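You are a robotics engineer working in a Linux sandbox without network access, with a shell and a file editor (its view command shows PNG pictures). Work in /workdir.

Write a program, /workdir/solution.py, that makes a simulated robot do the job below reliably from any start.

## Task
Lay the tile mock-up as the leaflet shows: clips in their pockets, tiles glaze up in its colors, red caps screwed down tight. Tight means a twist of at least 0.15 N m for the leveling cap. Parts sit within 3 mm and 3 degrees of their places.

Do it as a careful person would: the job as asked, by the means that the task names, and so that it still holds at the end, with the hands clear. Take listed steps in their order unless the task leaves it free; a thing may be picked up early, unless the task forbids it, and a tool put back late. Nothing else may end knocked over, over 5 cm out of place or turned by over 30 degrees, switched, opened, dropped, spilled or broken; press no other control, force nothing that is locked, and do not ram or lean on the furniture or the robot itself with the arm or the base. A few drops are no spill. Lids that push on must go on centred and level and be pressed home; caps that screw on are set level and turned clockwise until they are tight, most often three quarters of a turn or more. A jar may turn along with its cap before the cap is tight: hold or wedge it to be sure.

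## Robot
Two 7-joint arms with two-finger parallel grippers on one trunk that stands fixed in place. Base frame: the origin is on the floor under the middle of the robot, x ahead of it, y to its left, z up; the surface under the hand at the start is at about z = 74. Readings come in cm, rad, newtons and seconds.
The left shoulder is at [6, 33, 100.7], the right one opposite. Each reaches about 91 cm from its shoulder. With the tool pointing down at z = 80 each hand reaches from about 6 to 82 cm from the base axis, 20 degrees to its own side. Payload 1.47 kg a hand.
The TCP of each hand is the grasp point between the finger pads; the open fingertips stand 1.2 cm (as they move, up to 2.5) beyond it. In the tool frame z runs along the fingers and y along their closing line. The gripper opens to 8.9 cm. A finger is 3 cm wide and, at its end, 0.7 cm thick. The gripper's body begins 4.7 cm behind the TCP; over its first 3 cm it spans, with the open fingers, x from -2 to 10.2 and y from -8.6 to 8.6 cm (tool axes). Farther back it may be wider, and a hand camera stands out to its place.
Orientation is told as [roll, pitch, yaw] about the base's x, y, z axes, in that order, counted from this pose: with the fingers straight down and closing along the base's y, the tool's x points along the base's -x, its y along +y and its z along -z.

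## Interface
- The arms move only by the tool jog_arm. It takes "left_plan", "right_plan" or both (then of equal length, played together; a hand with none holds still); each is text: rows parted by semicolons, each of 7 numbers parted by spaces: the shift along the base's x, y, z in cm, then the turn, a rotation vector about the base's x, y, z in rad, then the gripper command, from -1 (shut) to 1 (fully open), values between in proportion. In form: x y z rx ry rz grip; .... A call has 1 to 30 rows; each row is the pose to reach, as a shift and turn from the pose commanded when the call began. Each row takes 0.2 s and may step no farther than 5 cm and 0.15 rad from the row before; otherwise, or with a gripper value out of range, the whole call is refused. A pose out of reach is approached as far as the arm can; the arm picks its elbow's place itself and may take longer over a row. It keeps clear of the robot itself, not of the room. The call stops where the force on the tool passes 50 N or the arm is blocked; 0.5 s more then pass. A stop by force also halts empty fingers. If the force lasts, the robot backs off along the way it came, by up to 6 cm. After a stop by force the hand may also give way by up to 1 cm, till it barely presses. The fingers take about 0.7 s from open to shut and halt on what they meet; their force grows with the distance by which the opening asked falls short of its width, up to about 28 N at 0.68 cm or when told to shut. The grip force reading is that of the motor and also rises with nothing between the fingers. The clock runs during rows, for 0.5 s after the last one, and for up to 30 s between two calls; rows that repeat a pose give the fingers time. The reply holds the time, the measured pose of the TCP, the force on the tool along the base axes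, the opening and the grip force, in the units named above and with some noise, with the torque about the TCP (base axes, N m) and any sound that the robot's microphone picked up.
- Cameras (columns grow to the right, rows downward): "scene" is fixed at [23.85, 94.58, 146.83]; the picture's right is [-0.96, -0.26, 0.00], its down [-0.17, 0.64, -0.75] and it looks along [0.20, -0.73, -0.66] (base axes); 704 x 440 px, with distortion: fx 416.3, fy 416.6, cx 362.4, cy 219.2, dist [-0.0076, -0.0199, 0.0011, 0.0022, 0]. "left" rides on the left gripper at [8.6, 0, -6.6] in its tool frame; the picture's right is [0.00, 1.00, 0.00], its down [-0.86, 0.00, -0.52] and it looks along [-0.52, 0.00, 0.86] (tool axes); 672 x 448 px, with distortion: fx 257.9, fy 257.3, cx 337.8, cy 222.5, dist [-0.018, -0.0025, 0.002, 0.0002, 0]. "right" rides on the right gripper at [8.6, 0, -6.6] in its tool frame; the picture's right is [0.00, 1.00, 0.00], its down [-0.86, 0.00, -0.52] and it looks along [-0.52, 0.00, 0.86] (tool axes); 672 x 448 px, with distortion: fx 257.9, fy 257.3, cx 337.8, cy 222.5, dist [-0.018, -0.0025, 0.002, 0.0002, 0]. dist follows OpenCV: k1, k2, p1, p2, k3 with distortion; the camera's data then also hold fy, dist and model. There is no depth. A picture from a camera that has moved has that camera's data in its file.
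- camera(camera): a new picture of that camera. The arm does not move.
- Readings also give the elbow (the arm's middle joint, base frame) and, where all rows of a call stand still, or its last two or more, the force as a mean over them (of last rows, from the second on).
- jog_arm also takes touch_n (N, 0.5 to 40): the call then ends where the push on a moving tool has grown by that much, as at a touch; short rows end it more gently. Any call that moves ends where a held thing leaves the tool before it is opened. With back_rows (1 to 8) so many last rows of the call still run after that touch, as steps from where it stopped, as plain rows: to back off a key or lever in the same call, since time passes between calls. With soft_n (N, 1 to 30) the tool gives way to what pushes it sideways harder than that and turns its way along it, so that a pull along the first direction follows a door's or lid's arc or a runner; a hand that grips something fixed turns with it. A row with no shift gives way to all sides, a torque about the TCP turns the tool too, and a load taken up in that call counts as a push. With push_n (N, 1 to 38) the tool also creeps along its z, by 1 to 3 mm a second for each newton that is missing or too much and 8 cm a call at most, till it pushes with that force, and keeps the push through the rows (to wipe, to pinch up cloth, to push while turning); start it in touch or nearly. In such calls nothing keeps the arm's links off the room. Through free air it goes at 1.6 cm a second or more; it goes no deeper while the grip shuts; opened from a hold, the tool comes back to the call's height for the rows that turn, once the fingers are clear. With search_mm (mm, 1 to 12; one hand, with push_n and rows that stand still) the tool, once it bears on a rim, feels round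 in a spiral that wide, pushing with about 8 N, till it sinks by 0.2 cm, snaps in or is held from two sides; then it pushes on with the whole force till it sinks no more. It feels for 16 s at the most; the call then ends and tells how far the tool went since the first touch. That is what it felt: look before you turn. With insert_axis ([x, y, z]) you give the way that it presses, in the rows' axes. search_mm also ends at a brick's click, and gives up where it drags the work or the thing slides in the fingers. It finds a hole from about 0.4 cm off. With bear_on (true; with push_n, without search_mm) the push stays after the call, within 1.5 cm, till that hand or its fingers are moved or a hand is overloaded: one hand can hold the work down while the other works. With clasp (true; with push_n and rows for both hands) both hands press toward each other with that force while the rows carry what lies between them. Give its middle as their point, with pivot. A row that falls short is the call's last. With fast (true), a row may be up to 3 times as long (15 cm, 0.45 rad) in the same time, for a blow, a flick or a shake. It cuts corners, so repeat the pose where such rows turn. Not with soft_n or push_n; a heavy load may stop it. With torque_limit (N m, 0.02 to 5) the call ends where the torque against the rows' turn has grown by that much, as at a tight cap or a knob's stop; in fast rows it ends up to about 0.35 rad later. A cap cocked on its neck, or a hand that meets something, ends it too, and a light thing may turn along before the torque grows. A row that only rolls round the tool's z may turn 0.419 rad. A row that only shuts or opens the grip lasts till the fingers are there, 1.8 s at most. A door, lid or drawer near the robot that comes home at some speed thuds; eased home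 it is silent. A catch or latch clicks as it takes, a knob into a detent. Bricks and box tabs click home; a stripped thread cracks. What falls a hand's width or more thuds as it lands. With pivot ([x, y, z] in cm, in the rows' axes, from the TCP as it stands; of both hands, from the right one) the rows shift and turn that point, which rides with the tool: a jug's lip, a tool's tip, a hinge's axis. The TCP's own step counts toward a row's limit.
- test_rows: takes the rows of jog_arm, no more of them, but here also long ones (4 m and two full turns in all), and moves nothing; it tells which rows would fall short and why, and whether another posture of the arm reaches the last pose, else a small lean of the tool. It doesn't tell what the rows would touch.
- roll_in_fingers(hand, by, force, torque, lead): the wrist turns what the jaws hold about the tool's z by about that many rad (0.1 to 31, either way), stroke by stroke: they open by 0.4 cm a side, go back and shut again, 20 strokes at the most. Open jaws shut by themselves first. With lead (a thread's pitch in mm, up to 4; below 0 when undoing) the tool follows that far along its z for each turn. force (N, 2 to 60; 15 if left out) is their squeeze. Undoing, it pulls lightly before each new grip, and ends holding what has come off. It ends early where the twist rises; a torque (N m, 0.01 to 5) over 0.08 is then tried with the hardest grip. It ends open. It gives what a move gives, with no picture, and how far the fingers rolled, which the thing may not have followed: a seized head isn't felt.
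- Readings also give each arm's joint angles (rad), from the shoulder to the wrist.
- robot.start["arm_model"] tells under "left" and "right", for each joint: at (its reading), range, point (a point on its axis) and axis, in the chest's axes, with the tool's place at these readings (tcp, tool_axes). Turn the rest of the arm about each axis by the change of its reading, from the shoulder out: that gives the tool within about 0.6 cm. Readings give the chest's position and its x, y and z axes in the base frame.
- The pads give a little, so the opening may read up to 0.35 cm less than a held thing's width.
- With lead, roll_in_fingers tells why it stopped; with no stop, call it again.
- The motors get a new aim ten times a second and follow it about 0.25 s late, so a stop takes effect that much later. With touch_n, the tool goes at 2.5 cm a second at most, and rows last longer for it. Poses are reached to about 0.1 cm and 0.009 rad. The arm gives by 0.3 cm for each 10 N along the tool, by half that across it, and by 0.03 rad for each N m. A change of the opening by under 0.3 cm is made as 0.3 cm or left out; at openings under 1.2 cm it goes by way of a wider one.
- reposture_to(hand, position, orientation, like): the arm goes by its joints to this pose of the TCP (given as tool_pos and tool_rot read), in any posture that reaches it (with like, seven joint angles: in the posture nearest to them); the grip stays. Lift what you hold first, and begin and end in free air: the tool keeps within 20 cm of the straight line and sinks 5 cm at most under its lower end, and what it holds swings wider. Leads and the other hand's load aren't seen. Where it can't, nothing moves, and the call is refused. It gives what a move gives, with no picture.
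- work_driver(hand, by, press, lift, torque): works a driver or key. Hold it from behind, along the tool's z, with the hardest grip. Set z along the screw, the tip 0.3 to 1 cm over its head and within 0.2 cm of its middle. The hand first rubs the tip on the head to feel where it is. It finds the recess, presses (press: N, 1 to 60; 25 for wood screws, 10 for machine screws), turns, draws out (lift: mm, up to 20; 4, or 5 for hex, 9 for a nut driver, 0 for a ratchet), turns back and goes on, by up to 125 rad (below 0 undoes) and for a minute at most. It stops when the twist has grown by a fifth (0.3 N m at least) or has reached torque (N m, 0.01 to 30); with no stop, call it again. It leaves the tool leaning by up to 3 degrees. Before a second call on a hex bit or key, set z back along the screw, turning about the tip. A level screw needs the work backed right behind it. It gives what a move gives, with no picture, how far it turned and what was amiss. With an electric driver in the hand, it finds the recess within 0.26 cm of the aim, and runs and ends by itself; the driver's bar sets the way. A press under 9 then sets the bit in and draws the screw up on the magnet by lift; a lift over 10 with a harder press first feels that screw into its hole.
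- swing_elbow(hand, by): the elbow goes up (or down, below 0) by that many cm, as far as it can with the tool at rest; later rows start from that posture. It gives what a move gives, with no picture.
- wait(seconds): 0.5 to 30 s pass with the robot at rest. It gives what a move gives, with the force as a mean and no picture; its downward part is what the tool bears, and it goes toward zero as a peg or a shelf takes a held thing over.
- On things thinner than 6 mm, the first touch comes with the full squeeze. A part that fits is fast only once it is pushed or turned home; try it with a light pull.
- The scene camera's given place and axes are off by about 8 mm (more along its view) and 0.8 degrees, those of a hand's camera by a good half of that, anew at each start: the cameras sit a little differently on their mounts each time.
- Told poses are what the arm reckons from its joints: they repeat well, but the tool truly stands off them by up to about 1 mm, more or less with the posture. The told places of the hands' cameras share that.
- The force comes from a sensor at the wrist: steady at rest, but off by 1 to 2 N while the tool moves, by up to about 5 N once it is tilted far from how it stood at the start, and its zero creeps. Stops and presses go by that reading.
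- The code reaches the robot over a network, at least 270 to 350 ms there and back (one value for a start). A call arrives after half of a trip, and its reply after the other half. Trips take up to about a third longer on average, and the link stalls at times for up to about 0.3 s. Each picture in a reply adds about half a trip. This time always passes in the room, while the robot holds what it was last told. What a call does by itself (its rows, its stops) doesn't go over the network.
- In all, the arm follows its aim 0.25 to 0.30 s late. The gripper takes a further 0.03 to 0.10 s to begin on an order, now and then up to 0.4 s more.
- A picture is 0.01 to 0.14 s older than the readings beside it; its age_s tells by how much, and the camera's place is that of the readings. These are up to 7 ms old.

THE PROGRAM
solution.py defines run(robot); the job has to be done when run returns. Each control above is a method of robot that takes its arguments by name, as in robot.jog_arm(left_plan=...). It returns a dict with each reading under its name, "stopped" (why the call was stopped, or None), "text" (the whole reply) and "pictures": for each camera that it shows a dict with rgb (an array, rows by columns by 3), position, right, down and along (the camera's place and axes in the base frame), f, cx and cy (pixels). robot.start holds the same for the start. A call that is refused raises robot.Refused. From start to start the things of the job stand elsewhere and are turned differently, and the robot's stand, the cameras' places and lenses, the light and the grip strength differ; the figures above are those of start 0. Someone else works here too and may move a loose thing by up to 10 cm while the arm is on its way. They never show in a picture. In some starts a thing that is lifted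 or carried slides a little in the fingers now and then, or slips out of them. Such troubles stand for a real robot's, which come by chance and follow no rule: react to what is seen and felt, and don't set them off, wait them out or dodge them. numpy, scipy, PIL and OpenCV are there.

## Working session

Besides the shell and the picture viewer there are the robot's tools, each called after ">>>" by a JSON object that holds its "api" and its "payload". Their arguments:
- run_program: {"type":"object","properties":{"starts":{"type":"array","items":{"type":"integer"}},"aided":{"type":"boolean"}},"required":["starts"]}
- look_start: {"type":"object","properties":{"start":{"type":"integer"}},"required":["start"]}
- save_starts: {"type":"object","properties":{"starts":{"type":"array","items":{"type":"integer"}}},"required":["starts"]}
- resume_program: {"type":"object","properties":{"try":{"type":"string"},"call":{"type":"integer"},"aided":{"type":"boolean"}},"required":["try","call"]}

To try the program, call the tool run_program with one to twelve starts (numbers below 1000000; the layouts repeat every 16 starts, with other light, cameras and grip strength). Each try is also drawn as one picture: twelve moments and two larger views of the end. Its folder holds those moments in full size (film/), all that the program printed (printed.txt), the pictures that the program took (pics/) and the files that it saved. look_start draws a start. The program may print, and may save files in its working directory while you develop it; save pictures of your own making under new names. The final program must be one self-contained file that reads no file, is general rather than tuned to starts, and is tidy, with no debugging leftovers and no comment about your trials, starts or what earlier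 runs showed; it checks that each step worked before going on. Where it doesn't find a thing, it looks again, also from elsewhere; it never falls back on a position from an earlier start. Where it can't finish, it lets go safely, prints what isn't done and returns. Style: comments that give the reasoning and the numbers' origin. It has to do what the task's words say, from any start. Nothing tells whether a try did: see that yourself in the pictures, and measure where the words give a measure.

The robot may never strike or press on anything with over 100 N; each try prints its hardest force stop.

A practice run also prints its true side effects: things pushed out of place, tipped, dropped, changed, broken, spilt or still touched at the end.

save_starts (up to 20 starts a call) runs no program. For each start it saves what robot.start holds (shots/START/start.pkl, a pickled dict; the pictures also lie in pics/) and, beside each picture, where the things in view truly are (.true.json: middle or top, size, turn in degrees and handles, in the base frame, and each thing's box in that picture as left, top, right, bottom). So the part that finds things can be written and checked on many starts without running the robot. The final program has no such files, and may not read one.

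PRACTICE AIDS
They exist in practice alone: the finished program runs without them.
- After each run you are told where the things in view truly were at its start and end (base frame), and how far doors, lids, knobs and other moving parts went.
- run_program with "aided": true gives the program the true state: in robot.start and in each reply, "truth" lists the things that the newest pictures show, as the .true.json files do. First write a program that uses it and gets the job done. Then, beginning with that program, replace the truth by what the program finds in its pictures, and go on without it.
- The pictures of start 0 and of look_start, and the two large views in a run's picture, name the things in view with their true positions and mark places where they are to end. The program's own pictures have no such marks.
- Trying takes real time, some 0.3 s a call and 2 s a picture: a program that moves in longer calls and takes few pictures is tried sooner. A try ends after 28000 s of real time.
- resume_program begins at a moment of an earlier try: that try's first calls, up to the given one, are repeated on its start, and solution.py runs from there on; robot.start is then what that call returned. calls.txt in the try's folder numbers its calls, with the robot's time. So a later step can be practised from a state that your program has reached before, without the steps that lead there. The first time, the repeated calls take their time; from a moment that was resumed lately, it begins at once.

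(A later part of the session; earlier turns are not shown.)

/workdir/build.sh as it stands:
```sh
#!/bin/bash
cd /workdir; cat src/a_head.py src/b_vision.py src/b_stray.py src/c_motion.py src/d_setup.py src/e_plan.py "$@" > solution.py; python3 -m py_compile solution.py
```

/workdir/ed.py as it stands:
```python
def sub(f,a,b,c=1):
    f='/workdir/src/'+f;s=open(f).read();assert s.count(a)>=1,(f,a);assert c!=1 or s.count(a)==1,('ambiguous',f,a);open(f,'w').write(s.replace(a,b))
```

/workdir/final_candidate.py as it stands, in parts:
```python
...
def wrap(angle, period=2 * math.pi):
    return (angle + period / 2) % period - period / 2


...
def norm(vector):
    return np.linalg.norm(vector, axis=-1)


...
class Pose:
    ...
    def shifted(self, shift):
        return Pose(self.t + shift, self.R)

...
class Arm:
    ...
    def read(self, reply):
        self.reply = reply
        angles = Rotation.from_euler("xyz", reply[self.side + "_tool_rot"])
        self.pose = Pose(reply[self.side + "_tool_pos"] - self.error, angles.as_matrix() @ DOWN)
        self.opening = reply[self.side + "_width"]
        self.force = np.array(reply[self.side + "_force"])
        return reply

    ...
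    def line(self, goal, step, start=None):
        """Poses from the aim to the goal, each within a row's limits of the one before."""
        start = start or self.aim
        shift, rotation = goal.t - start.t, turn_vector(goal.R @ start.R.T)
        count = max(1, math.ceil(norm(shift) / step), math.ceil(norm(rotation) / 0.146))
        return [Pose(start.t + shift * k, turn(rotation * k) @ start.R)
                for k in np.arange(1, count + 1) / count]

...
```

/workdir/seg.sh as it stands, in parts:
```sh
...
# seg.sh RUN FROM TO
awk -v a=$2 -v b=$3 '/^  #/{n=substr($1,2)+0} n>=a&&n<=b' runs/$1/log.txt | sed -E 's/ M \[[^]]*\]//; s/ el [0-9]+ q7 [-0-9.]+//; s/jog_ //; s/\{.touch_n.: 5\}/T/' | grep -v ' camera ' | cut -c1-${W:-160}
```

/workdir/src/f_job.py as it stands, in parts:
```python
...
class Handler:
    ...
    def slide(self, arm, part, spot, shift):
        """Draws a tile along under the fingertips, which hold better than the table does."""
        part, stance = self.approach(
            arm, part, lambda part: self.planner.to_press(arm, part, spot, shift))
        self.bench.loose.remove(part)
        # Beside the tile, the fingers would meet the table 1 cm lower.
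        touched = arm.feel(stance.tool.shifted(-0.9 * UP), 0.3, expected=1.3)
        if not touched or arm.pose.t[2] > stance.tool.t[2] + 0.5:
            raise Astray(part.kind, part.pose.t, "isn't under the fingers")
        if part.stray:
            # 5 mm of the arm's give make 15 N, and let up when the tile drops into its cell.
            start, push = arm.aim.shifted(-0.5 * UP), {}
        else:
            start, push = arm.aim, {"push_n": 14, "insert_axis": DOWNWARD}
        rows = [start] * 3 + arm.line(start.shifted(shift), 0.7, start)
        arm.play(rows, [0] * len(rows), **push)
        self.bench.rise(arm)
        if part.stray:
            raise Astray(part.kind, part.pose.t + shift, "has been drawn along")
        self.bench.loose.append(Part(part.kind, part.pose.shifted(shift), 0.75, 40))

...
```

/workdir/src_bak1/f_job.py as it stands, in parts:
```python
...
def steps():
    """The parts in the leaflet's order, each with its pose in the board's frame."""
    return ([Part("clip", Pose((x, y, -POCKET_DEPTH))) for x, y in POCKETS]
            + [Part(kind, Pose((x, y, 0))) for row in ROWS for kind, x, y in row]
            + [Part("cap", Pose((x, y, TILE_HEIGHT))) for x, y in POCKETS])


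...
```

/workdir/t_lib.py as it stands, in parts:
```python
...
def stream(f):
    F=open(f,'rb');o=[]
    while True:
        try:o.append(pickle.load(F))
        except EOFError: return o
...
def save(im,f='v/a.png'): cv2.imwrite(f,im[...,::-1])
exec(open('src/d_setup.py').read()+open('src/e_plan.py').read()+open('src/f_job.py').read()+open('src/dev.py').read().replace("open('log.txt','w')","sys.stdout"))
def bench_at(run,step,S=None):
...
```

```bash
cd /workdir; n=$(grep -n "isn't over its cell" runs/034_start29/log.txt | head -1 | cut -d: -f1); sed -n "$((n-22)),$((n+22))p" runs/034_start29/log.txt | grep -v " camera \|   board" | sed -E 's/ M \[[^]]*\]//; s/ el [0-9]+ q7 [-0-9.]+//; s/jog_ //' | cut -c1-150
```

```text
   place 4 yellow [0.14 0.   0.12] r[ 0.4 -1.8 -0.3] ap0.29 sh1.00 n74/74
   place 4 yellow [0.08 0.01 0.  ] r[ 0.  -0.2 -0.2] ap0.09 sh0.99 n73/74
STEP 5 orange [11.625  8.25   0.   ] call 133 cpu 22
MOVE CARRY c1.53 right orange w7.2 lean0.00 c0.00 or(74.15 -17.72 74.03 y149.1 t0.0) s0.97; -> (64.54 -1.68 75.43 y-86.9 t0.0)
  #134 292s l  [35.95, 41.91, 98.01] [-0.014, 0.002, 2.429] F [-0.1, 0.2, -0.2] w 5.85  
  #135 296s r  [74.22, -17.88, 81.32] [-0.002, 0.002, -2.112] F [0.7, -0.2, 0.1] w 8.84  
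   seen or(74.40 -17.44 74.03 y149.3 t0.0) s0.96; op8.8 lift0.00 c0.08
  #137 301s r {'touch_n': 5} [74.52, -17.53, 76.01] [-0.002, 0.002, -2.112] F [0.8, -0.1, 0.2] w 8.84  
  #138 303s r  [74.53, -17.54, 76.04] [-0.002, 0.002, -2.103] F [0.4, -0.4, 2.4] w 7.24  
  #140 306s r  [74.49, -17.48, 82.15] [-0.002, 0.002, -2.103] F [0.8, -0.3, -0.5] w 7.24  
  #141 308s r  [64.61, -1.76, 82.12] [-0.005, 0.002, -3.087] F [0.7, 0.0, -0.5] w 7.24  
   aimed lift0.20
  #143 310s r  [65.07, -1.57, 82.07] [-0.005, 0.002, -3.086] F [0.7, 0.0, -0.5] w 7.24  
  #144 312s r {'touch_n': 5} [65.09, -1.61, 78.79] [-0.005, 0.002, -3.086] F [0.5, -0.1, -0.1] w 7.24  
  #145 314s r {'touch_n': 5} [64.9, -1.6, 77.71] [-0.005, 0.002, -3.086] F [0.8, 0.1, -0.4] w 7.24  
   offset [0.01 0.27 0.3 ]
SETBACK Setback a tile isn't over its cell in _sab carry set_tile
  #147 316s r  [64.82, -1.64, 82.08] [-0.005, 0.002, -3.086] F [0.7, -0.3, -0.8] w 7.24  
  #148 317s r  [64.84, -1.59, 82.11] [-0.005, 0.002, -3.086] F [0.7, 0.0, -0.5] w 7.24  
   aimed lift0.20
  #150 319s r  [65.1, -1.66, 82.11] [-0.005, 0.002, -3.086] F [0.7, -0.1, -0.4] w 7.24  
  #151 321s r {'touch_n': 5} [65.12, -1.63, 78.81] [-0.005, 0.002, -3.086] F [0.7, 0.0, -0.4] w 7.24  
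  #152 323s r {'touch_n': 5} [64.85, -1.58, 77.71] [-0.005, 0.002, -3.086] F [0.8, 0.0, -0.5] w 7.24  
   offset [0.01 0.26 0.31]
SETBACK Setback a tile isn't over its cell in _sab carry set_tile
PUT (65.83 -12.22 74.03 y-0.0 t0.0)
  #154 325s r  [64.85, -1.6, 82.12] [-0.005, 0.002, -3.086] F [0.8, -0.1, -0.7] w 7.24  
  #155 328s r  [65.91, -12.29, 82.09] [-0.004, 0.002, -1.573] F [0.7, 0.2, -0.5] w 7.24  
  #157 334s r {'touch_n': 5} [65.96, -12.26, 76.03] [-0.004, 0.002, -1.574] F [0.8, 0.0, 0.7] w 7.24 STOP 
  #158 335s r  [65.96, -12.26, 76.03] [-0.004, 0.002, -1.574] F [0.7, 0.0, 0.5] w 8.07  
  #159 336s r  [65.86, -12.31, 81.42] [-0.004, 0.002, -1.574] F [1.0, 0.1, -0.2] w 8.07  
LOOKOVER [64.7 -1.6 75.4] None
  #160 338s r  [64.69, -1.63, 86.91] [-0.002, 0.096, -0.846] F [0.9, -0.1, 0.5] w 8.87  
```

```bash
cd /workdir; python3 - <<'E'
exec(open('t_lib.py').read())
import collections
C=collections.Counter();TY=collections.Counter();D=[]
for d in sorted(glob.glob('runs/034_*')+glob.glob('runs/033_*')+glob.glob('runs/025_*')):
    if 'is laid' not in open(d+'/printed.txt').read() or d=='runs/033_start16': continue
    S=stream(d+'/rec.pkl');Y={}
    for s in S[-7:]:
        T=s[2].get('truth') or [];B=[t for t in T if 'board' in t['name']]
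        for t in T:
            if B and t is not B[0] and 'cap' not in t['name']: Y[t['name'],round(t['centre'][0]/2),round(t['centre'][1]/2)]=round(math.degrees(wrap(math.radians(t['yaw']-B[0]['yaw']),math.pi))),t['tilt']
    for k,v in Y.items(): (C if 'clip' in k[0] else TY)[v]+=1
print('clips (yaw, tilt)',sorted(C.items()));print('tiles',sorted(TY.items()))
E
```

```text
clips (yaw, tilt) [((-2, 0), 66), ((-1, 0), 32), ((0, 0), 6)]
tiles [((-1, 0), 2), ((0, 0), 142), ((1, 0), 113), ((2, 0), 3)]
```

```bash
cd /workdir; python3 - <<'E'
from ed import sub
sub('f_job.py','''        rows = [start] * 3 + arm.line(start.shifted(shift), 0.7, start)
''','''        # A short way ends against a rib, so it is taken in short steps.
        rows = [start] * 3 + arm.line(start.shifted(shift), min(0.7, norm(shift) / 5), start)
''')
E
./build.sh src/f_job.py; cp solution.py final_candidate.py; wc -l solution.py; awk 'length>100' solution.py | wc -l
grep -n -i -E "\btrial|\bdebug|truth|layout|\blog\(|pickle|\bopen\(|earlier run|in practice|\btries\b|\bruns?\b|TODO|\bstarts?\b" solution.py | grep -v "start\.\|start,\|start)\|start =\|(start\|start\]\|np.log\|- start\|+ start\|start +\|start -" | cut -c1-150
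python3 - <<'E'
import ast,re
src=open('/workdir/solution.py').read();t=ast.parse(src)
names=[n.name for n in ast.walk(t) if isinstance(n,(ast.FunctionDef,ast.ClassDef))]+[x.id for n in t.body if isinstance(n,ast.Assign) for tt in n.targets for x in ast.walk(tt) if isinstance(x,ast.Name)]
print('unused:',[n for n in set(names) if len(re.findall(r'\b'+n+r'\b',src))<2 and not n.startswith('__')])
exec(src,{})
E
sed -n 1,20p solution.py
```

```text
2486 solution.py
0
4:otherwise. The file runs from the things' shapes over seeing and moving to the job itself.
296:    """A view laid flat onto the level plane at height z: rows run along y, columns along x."""
526:    # Edges that run one way would still match if the thing were shifted along them.
691:        trials = places[:, None] + size * moves
692:        score = scores(trials.reshape(-1, 3)).reshape(len(places), -1)
693:        places = trials[np.arange(len(places)), score.argmax(1)]
820:        # A clip's plate is nearly square; only its edges tell which way the stem runs.
1068:    """A step didn't work; the caller looks again and tries anew."""
1163:        chest = Pose(robot.start["chest position"], np.array(robot.start["chest axes"], float).T)
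1164:        self.shoulder = chest(robot.start["arm_model"][side]["point"][1])
1262:        """Runs rows through the poses. Returns the reply."""
1280:    def line(self, goal, step, start=None):
1356:        The twist runs evenly, so the last joint stays in its range. Where the straight
1374:                stops[1:1] = [np.r_[x, start[1:]], np.r_[x, end[1:]]]
1380:                while True:     # the bearing runs unevenly along a line near the shoulder
1750:            views = [*self.first_views, View(self.robot.start["pictures"]["scene"], Camera())]
2336:        # A quarter turn under a light push starts the thread before the fingers let go.
2390:        """Sets the part in hand. After two tries in vain it is put down, to be taken anew."""
2437:        """Runs an action, and learns from a setback. Returns whether there was none."""
2452:        laid, most, tries = self.bench.laid, 0, 0
2454:            most, tries = max(most, len(laid)), 0 if len(laid) > most else tries + 1
2455:            if tries > PATIENCE:
2478:def run(robot):
unused: []
"""Lay the tile mock-up as its leaflet shows: clips, four rows of tiles, caps.

Lengths are in cm, angles in rad, forces in N, and places in the base frame unless said
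otherwise. The file runs from the things' shapes over seeing and moving to the job itself.
"""
import math
from collections import namedtuple
from contextlib import contextmanager
from itertools import islice, product

import cv2
import numpy as np
from scipy.spatial.transform import Rotation

# --------------------------------------------------------------------------------------
# Geometry
# --------------------------------------------------------------------------------------

UP = np.array([0.0, 0.0, 1.0])
```

>>> {"api": "run_program", "payload": {"starts": [100,101,102,103,104,105,106,107,108,109,110,111]}}

```text
start 100: the program ran to its end; ended at 973 s after 358 calls; force stops 0; side effects: none; picture: runs/035_start100/film.png
truly, at the start (base frame, cm): mock-up board middle [51.5, 4.5, 74.9], turned 83.0 degrees; half tile middle [55.1, -30.3, 74.5], turned -60.0 degrees; wall tile middle [58.3, 58.4, 74.5], turned -37.0 degrees; half tile middle [46.1, -20.8, 74.5], turned 9.0 degrees; wall tile middle [57.2, 28.3, 74.5], turned 0.0 degrees; wall tile middle [40.4, 39.6, 74.5], turned -2.0 degrees; half tile middle [65.0, -40.3, 74.5], turned 69.0 degrees; wall tile middle [40.1, 30.6, 74.5], turned -16.0 degrees; half tile middle [56.0, -19.5, 74.5], turned 3.0 degrees; wall tile middle [64.9, 42.9, 74.5], turned -42.0 degrees; wall tile middle [39.6, 56.3, 74.5], turned -115.0 degrees; leveling clip middle [37.0, -21.4, 75.9], turned 137.0 degrees; leveling clip middle [65.3, -29.2, 75.9], turned 148.0 degrees; leveling clip middle [74.9, -13.7, 75.9], turned -66.0 degrees; leveling clip middle [34.7, -30.2, 75.9], turned 80.0 degrees; leveling cap middle [31.8, 9.4, 75.3], turned -160.0 degrees
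truly, at the end (base frame, cm): mock-up board middle [51.5, 4.5, 74.9], turned 83.0 degrees; half tile middle [41.3, -6.0, 75.9], turned -97.0 degrees; wall tile middle [59.9, 11.3, 75.9], turned -96.0 degrees; half tile middle [52.2, -7.3, 75.9], turned 84.0 degrees; wall tile middle [42.6, 5.4, 75.9], turned -96.0 degrees; wall tile middle [58.2, -4.0, 75.9], turned -96.0 degrees; half tile middle [44.0, 17.0, 75.9], turned 84.0 degrees; wall tile middle [49.1, 12.6, 75.9], turned -96.0 degrees; half tile middle [54.9, 15.9, 75.9], turned -97.0 degrees; wall tile middle [53.6, 4.2, 75.9], turned -96.0 degrees; wall tile middle [47.3, -2.8, 75.9], turned 84.0 degrees; leveling clip middle [45.0, 1.3, 77.0], turned 83.0 degrees; leveling clip middle [46.7, 16.7, 77.0], turned -97.0 degrees; leveling clip middle [56.8, 7.8, 77.0], turned 82.0 degrees; leveling clip middle [55.0, -7.6, 77.0], turned 82.0 degrees; leveling cap middle [55.0, -7.6, 77.7], turned -117.0 degrees
The mock-up is laid: 4 clips, 10 tiles, 4 caps tight.

start 101: the program ran to its end; ended at 960 s after 355 calls; force stops 0; side effects: none; picture: runs/035_start101/film.png
truly, at the start (base frame, cm): mock-up board middle [52.4, 10.0, 74.9], turned -90.0 degrees; half tile middle [74.9, -43.9, 74.5], turned 153.0 degrees; wall tile middle [66.1, 60.1, 74.5], turned 86.0 degrees; half tile middle [60.2, -12.8, 74.5], turned 62.0 degrees; wall tile middle [62.4, 33.2, 74.5], turned 5.0 degrees; wall tile middle [50.7, 44.0, 74.5], turned -5.0 degrees; half tile middle [54.0, -22.3, 74.5], turned 6.0 degrees; wall tile middle [42.5, 34.7, 74.5], turned -5.0 degrees; half tile middle [86.9, -27.4, 74.5], turned -64.0 degrees; wall tile middle [74.8, 44.6, 74.5], turned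 174.0 degrees; wall tile middle [42.6, 58.0, 74.5], turned -83.0 degrees; leveling clip middle [55.2, -36.7, 75.9], turned 27.0 degrees; leveling clip middle [44.7, -27.7, 75.9], turned -14.0 degrees; leveling clip middle [41.1, -38.2, 75.9], turned 172.0 degrees; leveling clip middle [66.7, -20.8, 75.9], turned 174.0 degrees; leveling cap middle [38.9, -12.9, 75.3], turned 24.0 degrees
truly, at the end (base frame, cm): mock-up board middle [52.4, 10.0, 74.9], turned -90.0 degrees; half tile middle [50.2, -1.7, 75.9], turned 90.0 degrees; wall tile middle [44.8, 2.2, 75.9], turned -89.0 degrees; half tile middle [50.3, 21.6, 75.9], turned 91.0 degrees; wall tile middle [61.3, 10.1, 75.9], turned -90.0 degrees; wall tile middle [50.2, 10.1, 75.9], turned -89.0 degrees; half tile middle [61.2, -1.6, 75.9], turned -89.0 degrees; wall tile middle [55.7, 2.2, 75.9], turned -90.0 degrees; half tile middle [61.3, 21.6, 75.9], turned -90.0 degrees; wall tile middle [44.8, 17.8, 75.9], turned 91.0 degrees; wall tile middle [55.7, 17.7, 75.9], turned 90.0 degrees; leveling clip middle [47.5, 6.1, 77.0], turned 88.0 degrees; leveling clip middle [47.5, 21.6, 77.0], turned 89.0 degrees; leveling clip middle [58.5, -1.6, 77.0], turned -91.0 degrees; leveling clip middle [58.5, 13.9, 77.0], turned -92.0 degrees; leveling cap middle [47.5, 21.6, 77.7], turned 96.0 degrees
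The mock-up is laid: 4 clips, 10 tiles, 4 caps tight.

start 102: the program ran to its end; ended at 1231 s after 471 calls; force stops 0; side effects: none; picture: runs/035_start102/film.png
truly, at the start (base frame, cm): mock-up board middle [59.3, 14.7, 74.9], turned -88.0 degrees; half tile middle [47.7, -14.3, 74.5], turned 16.0 degrees; wall tile middle [62.9, 61.2, 74.5], turned -100.0 degrees; half tile middle [82.9, -18.0, 74.5], turned 97.0 degrees; wall tile middle [66.5, 41.4, 74.5], turned -1.0 degrees; wall tile middle [49.5, 47.4, 74.5], turned 12.0 degrees; half tile middle [61.9, -36.1, 74.5], turned 149.0 degrees; wall tile middle [49.6, 37.7, 74.5], turned -4.0 degrees; half tile middle [69.7, -13.4, 74.5], turned -152.0 degrees; wall tile middle [76.5, 55.8, 74.5], turned -133.0 degrees; wall tile middle [49.0, 58.9, 74.5], turned 21.0 degrees; leveling clip middle [58.0, -9.3, 75.9], turned 32.0 degrees; leveling clip middle [76.1, -21.9, 75.9], turned 144.0 degrees; leveling clip middle [49.8, -24.2, 75.9], turned 25.0 degrees; leveling clip middle [46.3, -7.3, 75.9], turned -177.0 degrees; leveling cap middle [42.3, -30.1, 75.3], turned -12.0 degrees
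truly, at the end (base frame, cm): mock-up board middle [59.2, 14.4, 74.9], turned -88.0 degrees; half tile middle [67.7, 26.3, 75.9], turned 92.0 degrees; wall tile middle [51.9, 6.4, 75.9], turned 92.0 degrees; half tile middle [56.7, 25.9, 75.9], turned 92.0 degrees; wall tile middle [68.1, 14.7, 75.9], turned -88.0 degrees; wall tile middle [62.8, 6.8, 75.9], turned -88.0 degrees; half tile middle [68.5, 3.1, 75.9], turned 92.0 degrees; wall tile middle [57.0, 14.4, 75.9], turned -88.0 degrees; half tile middle [57.4, 2.8, 75.9], turned -89.0 degrees; wall tile middle [51.3, 21.9, 75.9], turned 93.0 degrees; wall tile middle [62.2, 22.2, 75.9], turned -88.0 degrees; leveling clip middle [65.7, 3.0, 77.0], turned 90.0 degrees; leveling clip middle [53.9, 25.8, 77.0], turned -89.0 degrees; leveling clip middle [54.5, 10.4, 77.0], turned 91.0 degrees; leveling clip middle [65.2, 18.5, 77.0], turned 91.0 degrees; leveling cap middle [53.9, 25.8, 77.7], turned 147.0 degrees
The mock-up is laid: 4 clips, 10 tiles, 4 caps tight.

start 103: the program ran to its end; ended at 1139 s after 426 calls; force stops 0; side effects: none; picture: runs/035_start103/film.png
truly, at the start (base frame, cm): mock-up board middle [42.4, 0.0, 74.9], turned -90.0 degrees; half tile middle [70.7, -22.8, 74.5], turned 87.0 degrees; wall tile middle [54.2, 46.7, 74.5], turned 129.0 degrees; half tile middle [41.0, -24.1, 74.5], turned -82.0 degrees; wall tile middle [53.9, 25.7, 74.5], turned 1.0 degrees; wall tile middle [33.9, 32.9, 74.5], turned 1.0 degrees; half tile middle [60.1, -29.1, 74.5], turned 174.0 degrees; wall tile middle [33.0, 23.2, 74.5], turned 0.0 degrees; half tile middle [61.9, 10.8, 74.5], turned 167.0 degrees; wall tile middle [57.6, 34.4, 74.5], turned 0.0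 degrees; wall tile middle [29.2, 46.5, 74.5], turned -94.0 degrees; leveling clip middle [41.8, -49.1, 75.9], turned 114.0 degrees; leveling clip middle [30.5, -35.7, 75.9], turned 2.0 degrees; leveling clip middle [52.5, -21.2, 75.9], turned 61.0 degrees; leveling clip middle [46.6, -42.4, 75.9], turned 27.0 degrees; leveling cap middle [25.1, -16.9, 75.3], turned 170.0 degrees
truly, at the end (base frame, cm): mock-up board middle [42.4, 0.0, 74.9], turned -90.0 degrees; half tile middle [51.2, 11.6, 75.9], turned 89.0 degrees; wall tile middle [34.8, -7.7, 75.9], turned 91.0 degrees; half tile middle [51.2, -11.7, 75.9], turned -90.0 degrees; wall tile middle [51.3, 0.0, 75.9], turned -90.0 degrees; wall tile middle [45.7, -7.8, 75.9], turned -90.0 degrees; half tile middle [40.2, 11.7, 75.9], turned 91.0 degrees; wall tile middle [34.7, 7.7, 75.9], turned -90.0 degrees; half tile middle [40.1, -11.6, 75.9], turned -90.0 degrees; wall tile middle [40.2, 0.0, 75.9], turned -90.0 degrees; wall tile middle [45.7, 7.7, 75.9], turned 90.0 degrees; leveling clip middle [37.5, 11.6, 77.0], turned 88.0 degrees; leveling clip middle [37.5, -3.9, 77.0], turned 89.0 degrees; leveling clip middle [48.5, 4.0, 77.0], turned 90.0 degrees; leveling cap middle [37.5, 11.6, 77.7], turned -140.0 degrees; leveling cap middle [37.5, -3.9, 77.7], turned -11.0 degrees
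The mock-up is laid: 4 clips, 10 tiles, 4 caps tight.

start 104: the program ran to its end; ended at 1004 s after 369 calls; force stops 0; side effects: none; picture: runs/035_start104/film.png
truly, at the start (base frame, cm): mock-up board middle [43.2, 6.0, 74.9], turned -90.0 degrees; half tile middle [61.2, -18.6, 74.5], turned -53.0 degrees; wall tile middle [62.2, 57.3, 74.5], turned -172.0 degrees; half tile middle [33.1, -19.0, 74.5], turned 82.0 degrees; wall tile middle [60.7, 29.3, 74.5], turned 8.0 degrees; wall tile middle [39.3, 35.6, 74.5], turned -1.0 degrees; half tile middle [43.9, -44.1, 74.5], turned -108.0 degrees; wall tile middle [41.6, 28.1, 74.5], turned 6.0 degrees; half tile middle [41.1, -29.3, 74.5], turned 74.0 degrees; wall tile middle [60.0, 39.7, 74.5], turned -14.0 degrees; wall tile middle [41.7, 52.1, 74.5], turned 50.0 degrees; leveling clip middle [56.1, -26.8, 75.9], turned -12.0 degrees; leveling clip middle [66.4, -9.0, 75.9], turned 136.0 degrees; leveling clip middle [71.5, -46.0, 75.9], turned 64.0 degrees; leveling clip middle [71.6, -31.8, 75.9], turned 122.0 degrees; leveling cap middle [33.7, -37.7, 75.3], turned -89.0 degrees
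truly, at the end (base frame, cm): mock-up board middle [43.2, 6.0, 74.9], turned -90.0 degrees; half tile middle [41.0, -5.6, 75.9], turned -90.0 degrees; wall tile middle [46.6, 13.7, 75.9], turned 90.0 degrees; half tile middle [41.1, 17.7, 75.9], turned 90.0 degrees; wall tile middle [52.1, 6.1, 75.9], turned -90.0 degrees; wall tile middle [46.5, -1.7, 75.9], turned -90.0 degrees; half tile middle [52.1, -5.6, 75.9], turned -89.0 degrees; wall tile middle [41.1, 6.0, 75.9], turned -89.0 degrees; half tile middle [52.1, 17.6, 75.9], turned 90.0 degrees; wall tile middle [35.6, 13.8, 75.9], turned -89.0 degrees; wall tile middle [35.6, -1.8, 75.9], turned -90.0 degrees; leveling clip middle [49.3, 9.9, 77.0], turned 88.0 degrees; leveling clip middle [49.4, -5.6, 77.0], turned -90.0 degrees; leveling clip middle [38.4, 17.6, 77.0], turned 88.0 degrees; leveling clip middle [38.3, 2.1, 77.0], turned -91.0 degrees; leveling cap middle [38.4, 17.6, 77.7], turned 3.0 degrees
The mock-up is laid: 4 clips, 10 tiles, 4 caps tight.

start 105: the program ran to its end; ended at 984 s after 376 calls; force stops 0; side effects: none; picture: runs/035_start105/film.png
truly, at the start (base frame, cm): mock-up board middle [57.2, 0.2, 74.9], turned -92.0 degrees; half tile middle [51.9, -36.9, 74.5], turned -30.0 degrees; wall tile middle [84.3, 46.8, 74.5], turned 176.0 degrees; half tile middle [54.6, -46.2, 74.5], turned -12.0 degrees; wall tile middle [70.5, 24.4, 74.5], turned -4.0 degrees; wall tile middle [52.4, 35.1, 74.5], turned -27.0 degrees; half tile middle [58.0, -23.8, 74.5], turned 179.0 degrees; wall tile middle [51.9, 24.1, 74.5], turned 5.0 degrees; half tile middle [68.8, -23.7, 74.5], turned -27.0 degrees; wall tile middle [78.6, 35.0, 74.5], turned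 -166.0 degrees; wall tile middle [61.7, 50.8, 74.5], turned -120.0 degrees; leveling clip middle [63.7, -51.1, 75.9], turned 109.0 degrees; leveling clip middle [72.5, -49.0, 75.9], turned 50.0 degrees; leveling clip middle [86.8, -36.0, 75.9], turned 124.0 degrees; leveling clip middle [70.7, -38.6, 75.9], turned 110.0 degrees; leveling cap middle [42.5, -37.9, 75.3], turned -176.0 degrees
truly, at the end (base frame, cm): mock-up board middle [57.2, 0.2, 74.9], turned -92.0 degrees; half tile middle [54.5, -11.2, 75.9], turned -92.0 degrees; wall tile middle [49.3, -7.2, 75.9], turned 89.0 degrees; half tile middle [65.7, -11.7, 75.9], turned 88.0 degrees; wall tile middle [66.1, 0.0, 75.9], turned -92.0 degrees; wall tile middle [55.0, 0.3, 75.9], turned -91.0 degrees; half tile middle [55.4, 12.0, 75.9], turned 88.0 degrees; wall tile middle [60.2, -7.7, 75.9], turned -92.0 degrees; half tile middle [66.3, 11.4, 75.9], turned 88.0 degrees; wall tile middle [49.8, 8.2, 75.9], turned 89.0 degrees; wall tile middle [60.8, 7.8, 75.9], turned 89.0 degrees; leveling clip middle [62.9, -11.6, 77.0], turned -93.0 degrees; leveling clip middle [63.4, 3.9, 77.0], turned 86.0 degrees; leveling clip middle [52.1, -3.5, 77.0], turned 86.0 degrees; leveling clip middle [52.7, 11.9, 77.0], turned -94.0 degrees; leveling cap middle [52.7, 11.9, 77.7], turned -81.0 degrees
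The mock-up is laid: 4 clips, 10 tiles, 4 caps tight.

start 106: the program ran to its end; ended at 972 s after 360 calls; force stops 0; side effects: none; picture: runs/035_start106/film.png
truly, at the start (base frame, cm): mock-up board middle [55.2, 15.0, 74.9], turned -99.0 degrees; half tile middle [77.8, -14.8, 74.5], turned 98.0 degrees; wall tile middle [62.6, 61.7, 74.5], turned 35.0 degrees; half tile middle [50.4, -10.5, 74.5], turned 83.0 degrees; wall tile middle [59.7, 39.9, 74.5], turned 3.0 degrees; wall tile middle [45.1, 47.6, 74.5], turned -3.0 degrees; half tile middle [68.4, -21.4, 74.5], turned 56.0 degrees; wall tile middle [42.7, 39.6, 74.5], turned 175.0 degrees; half tile middle [62.5, -10.8, 74.5], turned 158.0 degrees; wall tile middle [64.0, 49.4, 74.5], turned -14.0 degrees; wall tile middle [48.1, 62.6, 74.5], turned -100.0 degrees; leveling clip middle [56.7, -21.5, 75.9], turned -164.0 degrees; leveling clip middle [63.1, -32.2, 75.9], turned -161.0 degrees; leveling clip middle [50.9, -23.2, 75.9], turned 144.0 degrees; leveling clip middle [44.9, -20.8, 75.9], turned 41.0 degrees; leveling cap middle [40.3, -14.0, 75.3], turned 79.0 degrees
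truly, at the end (base frame, cm): mock-up board middle [55.2, 15.0, 74.9], turned -99.0 degrees; half tile middle [51.3, 3.8, 75.9], turned 81.0 degrees; wall tile middle [46.5, 8.6, 75.9], turned -98.0 degrees; half tile middle [54.9, 26.7, 75.9], turned 82.0 degrees; wall tile middle [64.0, 13.7, 75.9], turned -99.0 degrees; wall tile middle [53.0, 15.4, 75.9], turned -99.0 degrees; half tile middle [62.2, 2.1, 75.9], turned 81.0 degrees; wall tile middle [48.9, 23.8, 75.9], turned 82.0 degrees; half tile middle [65.8, 25.1, 75.9], turned -99.0 degrees; wall tile middle [57.3, 6.8, 75.9], turned -98.0 degrees; wall tile middle [59.7, 22.1, 75.9], turned 81.0 degrees; leveling clip middle [59.5, 2.5, 77.0], turned -100.0 degrees; leveling clip middle [49.8, 11.9, 77.0], turned -101.0 degrees; leveling clip middle [52.2, 27.2, 77.0], turned -101.0 degrees; leveling clip middle [61.9, 17.9, 77.0], turned 79.0 degrees; leveling cap middle [59.5, 2.5, 77.7], turned 120.0 degrees
The mock-up is laid: 4 clips, 10 tiles, 4 caps tight.

start 107: the program ran to its end; ended at 992 s after 365 calls; force stops 0; side effects: none; picture: runs/035_start107/film.png
truly, at the start (base frame, cm): mock-up board middle [43.9, 18.2, 74.9], turned -88.0 degrees; half tile middle [77.6, -10.3, 74.5], turned 14.0 degrees; wall tile middle [78.5, 57.2, 74.5], turned -44.0 degrees; half tile middle [67.1, 13.9, 74.5], turned 131.0 degrees; wall tile middle [56.9, 41.9, 74.5], turned 6.0 degrees; wall tile middle [41.2, 53.2, 74.5], turned -1.0 degrees; half tile middle [60.3, -12.6, 74.5], turned 3.0 degrees; wall tile middle [37.6, 41.1, 74.5], turned 5.0 degrees; half tile middle [63.6, -0.8, 74.5], turned 74.0 degrees; wall tile middle [55.9, 58.0, 74.5], turned 108.0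 degrees; wall tile middle [39.2, 63.8, 74.5], turned 155.0 degrees; leveling clip middle [47.6, -16.7, 75.9], turned -94.0 degrees; leveling clip middle [43.5, -26.8, 75.9], turned -80.0 degrees; leveling clip middle [35.4, -23.3, 75.9], turned 2.0 degrees; leveling clip middle [61.6, -29.7, 75.9], turned -32.0 degrees; leveling cap middle [29.5, -4.4, 75.3], turned -150.0 degrees
truly, at the end (base frame, cm): mock-up board middle [43.9, 18.2, 74.9], turned -88.0 degrees; half tile middle [42.2, 6.6, 75.9], turned 92.0 degrees; wall tile middle [36.5, 10.2, 75.9], turned -87.0 degrees; half tile middle [53.1, 6.9, 75.9], turned 93.0 degrees; wall tile middle [52.8, 18.5, 75.9], turned -88.0 degrees; wall tile middle [36.0, 25.7, 75.9], turned -87.0 degrees; half tile middle [41.3, 29.8, 75.9], turned 92.0 degrees; wall tile middle [47.4, 10.5, 75.9], turned -88.0 degrees; half tile middle [52.3, 30.1, 75.9], turned 92.0 degrees; wall tile middle [41.7, 18.1, 75.9], turned -88.0 degrees; wall tile middle [46.9, 26.1, 75.9], turned 93.0 degrees; leveling clip middle [49.8, 22.3, 77.0], turned -90.0 degrees; leveling clip middle [39.1, 14.2, 77.0], turned 90.0 degrees; leveling clip middle [50.4, 6.8, 77.0], turned 90.0 degrees; leveling clip middle [38.6, 29.6, 77.0], turned 90.0 degrees; leveling cap middle [39.1, 14.2, 77.7], turned -99.0 degrees
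The mock-up is laid: 4 clips, 10 tiles, 4 caps tight.

start 108: the program ran to its end; ended at 1098 s after 409 calls; force stops 0; side effects: none; picture: runs/035_start108/film.png
truly, at the start (base frame, cm): mock-up board middle [59.3, 1.9, 74.9], turned 91.0 degrees; half tile middle [65.5, -36.4, 74.5], turned -49.0 degrees; wall tile middle [60.8, 46.9, 74.5], turned 78.0 degrees; half tile middle [47.7, -45.7, 74.5], turned 109.0 degrees; wall tile middle [50.6, 25.2, 74.5], turned 4.0 degrees; wall tile middle [42.3, 32.9, 74.5], turned -1.0 degrees; half tile middle [47.9, -24.3, 74.5], turned 72.0 degrees; wall tile middle [38.3, 6.6, 74.5], turned -79.0 degrees; half tile middle [77.9, -41.0, 74.5], turned -45.0 degrees; wall tile middle [69.4, 26.1, 74.5], turned 10.0 degrees; wall tile middle [43.9, 50.6, 74.5], turned -73.0 degrees; leveling clip middle [65.6, -50.9, 75.9], turned 82.0 degrees; leveling clip middle [71.3, -26.9, 75.9], turned -148.0 degrees; leveling clip middle [41.1, -33.0, 75.9], turned 112.0 degrees; leveling clip middle [79.6, -29.3, 75.9], turned -19.0 degrees; leveling cap middle [39.4, -6.0, 75.3], turned -35.0 degrees
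truly, at the end (base frame, cm): mock-up board middle [59.3, 1.9, 74.9], turned 91.0 degrees; half tile middle [50.6, -10.0, 75.9], turned -89.0 degrees; wall tile middle [66.8, 9.8, 75.9], turned -88.0 degrees; half tile middle [61.7, -9.8, 75.9], turned 91.0 degrees; wall tile middle [50.4, 1.7, 75.9], turned -88.0 degrees; wall tile middle [61.5, 1.9, 75.9], turned -89.0 degrees; half tile middle [50.2, 13.2, 75.9], turned 92.0 degrees; wall tile middle [67.1, -5.6, 75.9], turned 91.0 degrees; half tile middle [61.1, 13.5, 75.9], turned -89.0 degrees; wall tile middle [55.8, 9.6, 75.9], turned -88.0 degrees; wall tile middle [56.1, -5.9, 75.9], turned 92.0 degrees; leveling clip middle [52.9, 13.3, 77.0], turned -91.0 degrees; leveling clip middle [64.4, -9.6, 77.0], turned -91.0 degrees; leveling clip middle [53.3, -2.2, 77.0], turned -91.0 degrees; leveling clip middle [64.1, 5.8, 77.0], turned 89.0 degrees; leveling cap middle [64.4, -9.6, 77.7], turned -31.0 degrees
The mock-up is laid: 4 clips, 10 tiles, 4 caps tight.

start 109: the program ran to its end; ended at 1146 s after 439 calls; force stops 0; side effects: none; picture: runs/035_start109/film.png
truly, at the start (base frame, cm): mock-up board middle [55.1, 9.5, 74.9], turned -87.0 degrees; half tile middle [89.4, -22.5, 74.5], turned -56.0 degrees; wall tile middle [80.3, 50.2, 74.5], turned -79.0 degrees; half tile middle [49.1, -28.7, 74.5], turned -153.0 degrees; wall tile middle [67.1, 35.9, 74.5], turned -18.0 degrees; wall tile middle [49.8, 42.8, 74.5], turned 4.0 degrees; half tile middle [74.3, -17.5, 74.5], turned -31.0 degrees; wall tile middle [47.4, 32.1, 74.5], turned -1.0 degrees; half tile middle [62.8, -15.5, 74.5], turned 152.0 degrees; wall tile middle [77.7, 6.6, 74.5], turned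 80.0 degrees; wall tile middle [53.7, 58.1, 74.5], turned 41.0 degrees; leveling clip middle [62.9, -29.2, 75.9], turned 169.0 degrees; leveling clip middle [77.7, -41.5, 75.9], turned -175.0 degrees; leveling clip middle [49.8, -36.5, 75.9], turned 59.0 degrees; leveling clip middle [77.2, -9.2, 75.9], turned 163.0 degrees; leveling cap middle [49.4, -18.6, 75.3], turned 44.0 degrees
truly, at the end (base frame, cm): mock-up board middle [55.1, 9.5, 74.9], turned -87.0 degrees; half tile middle [53.7, -2.2, 75.9], turned -86.0 degrees; wall tile middle [48.0, 1.4, 75.9], turned -86.0 degrees; half tile middle [52.3, 21.1, 75.9], turned -87.0 degrees; wall tile middle [57.9, 17.5, 75.9], turned -86.0 degrees; wall tile middle [58.9, 2.0, 75.9], turned -86.0 degrees; half tile middle [64.6, -1.5, 75.9], turned -86.0 degrees; wall tile middle [53.0, 9.5, 75.9], turned -86.0 degrees; half tile middle [63.3, 21.7, 75.9], turned 93.0 degrees; wall tile middle [47.1, 16.7, 75.9], turned 94.0 degrees; wall tile middle [64.0, 10.1, 75.9], turned -86.0 degrees; leveling clip middle [49.5, 20.8, 77.0], turned -89.0 degrees; leveling clip middle [61.0, 13.8, 77.0], turned -89.0 degrees; leveling clip middle [61.9, -1.7, 77.0], turned 92.0 degrees; leveling clip middle [50.4, 5.3, 77.0], turned -88.0 degrees; leveling cap middle [49.5, 20.8, 77.7], turned 119.0 degrees
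The mock-up is laid: 4 clips, 10 tiles, 4 caps tight.

start 110: the program ran to its end; ended at 963 s after 367 calls; force stops 0; side effects: none; picture: runs/035_start110/film.png
truly, at the start (base frame, cm): mock-up board middle [62.1, 9.7, 74.9], turned 89.0 degrees; half tile middle [71.7, -21.9, 74.5], turned 8.0 degrees; wall tile middle [68.0, 51.5, 74.5], turned 0.0 degrees; half tile middle [43.9, -13.9, 74.5], turned -174.0 degrees; wall tile middle [79.4, 36.6, 74.5], turned 138.0 degrees; wall tile middle [64.0, 39.0, 74.5], turned -82.0 degrees; half tile middle [85.2, -36.5, 74.5], turned 74.0 degrees; wall tile middle [51.3, 40.1, 74.5], turned 94.0 degrees; half tile middle [76.0, -40.9, 74.5], turned -11.0 degrees; wall tile middle [65.4, 62.3, 74.5], turned 41.0 degrees; wall tile middle [48.5, 59.6, 74.5], turned 149.0 degrees; leveling clip middle [52.2, -29.0, 75.9], turned -61.0 degrees; leveling clip middle [61.3, -39.3, 75.9], turned -144.0 degrees; leveling clip middle [62.4, -26.0, 75.9], turned 69.0 degrees; leveling clip middle [52.9, -35.4, 75.9], turned 118.0 degrees; leveling cap middle [53.3, -14.8, 75.3], turned 124.0 degrees
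truly, at the end (base frame, cm): mock-up board middle [62.1, 9.7, 74.9], turned 89.0 degrees; half tile middle [53.0, -1.7, 75.9], turned -91.0 degrees; wall tile middle [53.2, 9.9, 75.9], turned -90.0 degrees; half tile middle [53.4, 21.5, 75.9], turned -90.0 degrees; wall tile middle [69.9, 17.4, 75.9], turned 90.0 degrees; wall tile middle [64.2, 9.7, 75.9], turned -90.0 degrees; half tile middle [64.0, -2.0, 75.9], turned 90.0 degrees; wall tile middle [58.9, 17.5, 75.9], turned -91.0 degrees; half tile middle [64.3, 21.2, 75.9], turned -91.0 degrees; wall tile middle [69.6, 1.8, 75.9], turned -90.0 degrees; wall tile middle [58.7, 2.0, 75.9], turned 89.0 degrees; leveling clip middle [67.1, 13.5, 77.0], turned -93.0 degrees; leveling clip middle [56.2, 21.4, 77.0], turned -93.0 degrees; leveling clip middle [66.8, -2.0, 77.0], turned 88.0 degrees; leveling clip middle [55.9, 5.9, 77.0], turned -93.0 degrees; leveling cap middle [56.2, 21.4, 77.7], turned -163.0 degrees
The mock-up is laid: 4 clips, 10 tiles, 4 caps tight.

start 111: the program ran to its end; ended at 1212 s after 463 calls; force stops 0; side effects: none; picture: runs/035_start111/film.png
truly, at the start (base frame, cm): mock-up board middle [42.4, 10.0, 74.9], turned -90.0 degrees; half tile middle [33.5, -42.3, 74.5], turned -128.0 degrees; wall tile middle [52.9, 55.4, 74.5], turned 42.0 degrees; half tile middle [47.2, -12.5, 74.5], turned -3.0 degrees; wall tile middle [51.4, 34.7, 74.5], turned 170.0 degrees; wall tile middle [33.9, 41.2, 74.5], turned -163.0 degrees; half tile middle [47.3, -21.8, 74.5], turned 158.0 degrees; wall tile middle [32.5, 31.3, 74.5], turned -2.0 degrees; half tile middle [53.2, -32.5, 74.5], turned -113.0 degrees; wall tile middle [56.2, 44.3, 74.5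], turned -1.0 degrees; wall tile middle [32.2, 61.8, 74.5], turned 53.0 degrees; leveling clip middle [59.0, -22.6, 75.9], turned 141.0 degrees; leveling clip middle [34.3, -15.5, 75.9], turned -23.0 degrees; leveling clip middle [59.8, -7.3, 75.9], turned 12.0 degrees; leveling clip middle [39.1, -21.4, 75.9], turned -165.0 degrees; leveling cap middle [23.5, -14.4, 75.3], turned 116.0 degrees
truly, at the end (base frame, cm): mock-up board middle [42.4, 10.0, 74.9], turned -90.0 degrees; half tile middle [51.2, 21.5, 75.9], turned -90.0 degrees; wall tile middle [34.8, 2.2, 75.9], turned -89.0 degrees; half tile middle [40.2, 21.6, 75.9], turned 91.0 degrees; wall tile middle [45.7, 17.7, 75.9], turned 90.0 degrees; wall tile middle [45.7, 2.2, 75.9], turned 90.0 degrees; half tile middle [51.3, -1.7, 75.9], turned 90.0 degrees; wall tile middle [34.8, 17.7, 75.9], turned -89.0 degrees; half tile middle [40.2, -1.7, 75.9], turned -90.0 degrees; wall tile middle [40.2, 10.0, 75.9], turned 90.0 degrees; wall tile middle [51.3, 10.1, 75.9], turned -90.0 degrees; leveling clip middle [48.5, -1.6, 77.0], turned -92.0 degrees; leveling clip middle [37.5, 6.1, 77.0], turned -92.0 degrees; leveling clip middle [37.5, 21.6, 77.0], turned 89.0 degrees; leveling clip middle [48.5, 13.9, 77.0], turned -92.0 degrees; leveling cap middle [37.5, 6.1, 77.7], turned 165.0 degrees
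The mock-up is laid: 4 clips, 10 tiles, 4 caps tight.
```

```bash
cd /workdir; cp solution.py final_035.py; ls runs/035_start100 runs/035_start100/film; ls runs/035_start100/pics | tail -6; grep -i "roll" runs/035_start100/calls.txt | cut -c1-260 | head -3; sed -n 20,24p runs/035_start100/calls.txt | cut -c1-200
```

```text
runs/035_start100:
calls.txt
film
film.png
pics
printed.txt
solution.py

runs/035_start100/film:
00_0s.png
01_24s.png
02_68s.png
03_94s.png
04_123s.png
05_156s.png
06_231s.png
07_288s.png
08_361s.png
09_447s.png
10_754s.png
11_973s.png
401_left.json
401_left.png
403_left.json
403_left.png
405_left.json
405_left.png
300 655.8 s roll_in_fingers
316 753.8 s roll_in_fingers
332 852.5 s roll_in_fingers
20 48.0 s jog_arm
21 51.3 s jog_arm
22 55.6 s reposture_to
23 59.7 s jog_arm
24 60.0 s camera
```

View /workdir/runs/035_start102/film.png

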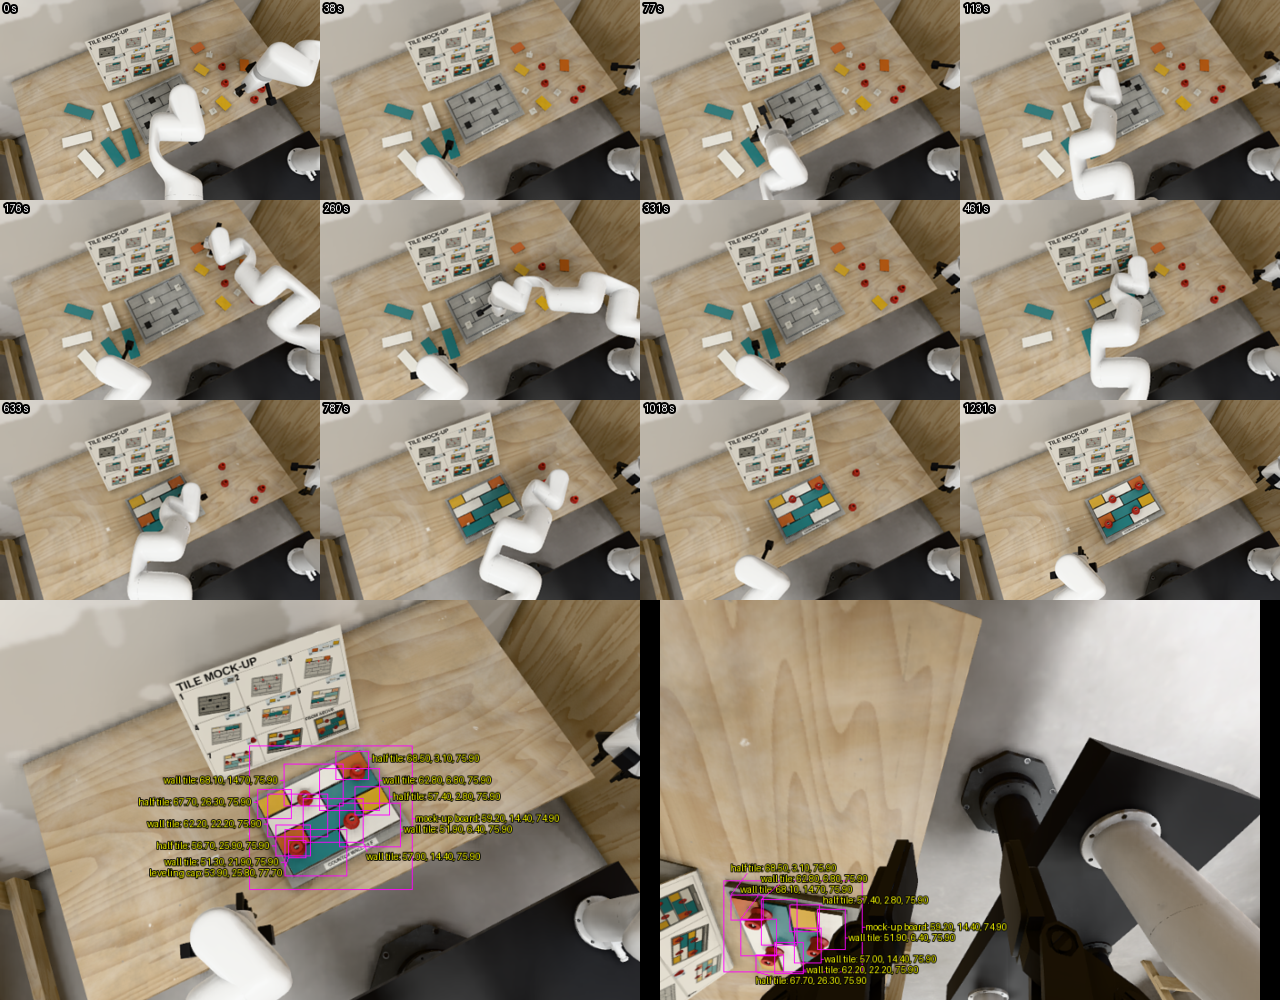

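```bash
cd /workdir && cmp solution.py final_035.py && echo same && ls runs/035_start100 && ls runs/035_start100/film && ls runs/035_start100/pics | tail -8 && cat runs/035_start100/printed.txt | tail -5
```

```text
same
calls.txt
film
film.png
pics
printed.txt
solution.py
00_0s.png
01_24s.png
02_68s.png
03_94s.png
04_123s.png
05_156s.png
06_231s.png
07_288s.png
08_361s.png
09_447s.png
10_754s.png
11_973s.png
398_right.json
398_right.png
401_left.json
401_left.png
403_left.json
403_left.png
405_left.json
405_left.png
The mock-up is laid: 4 clips, 10 tiles, 4 caps tight.
```

```bash
cd /workdir && python3 -c "
from PIL import Image
import glob
for s in (100,101):
    f=sorted(glob.glob(f'runs/035_start{s}/film/*.png'))[-1]
    print(Image.open(f).size, Image.open(f'runs/035_start{s}/film.png').size)
"
```

```text
(640, 400) (1280, 1000)
(640, 400) (1280, 1000)
```

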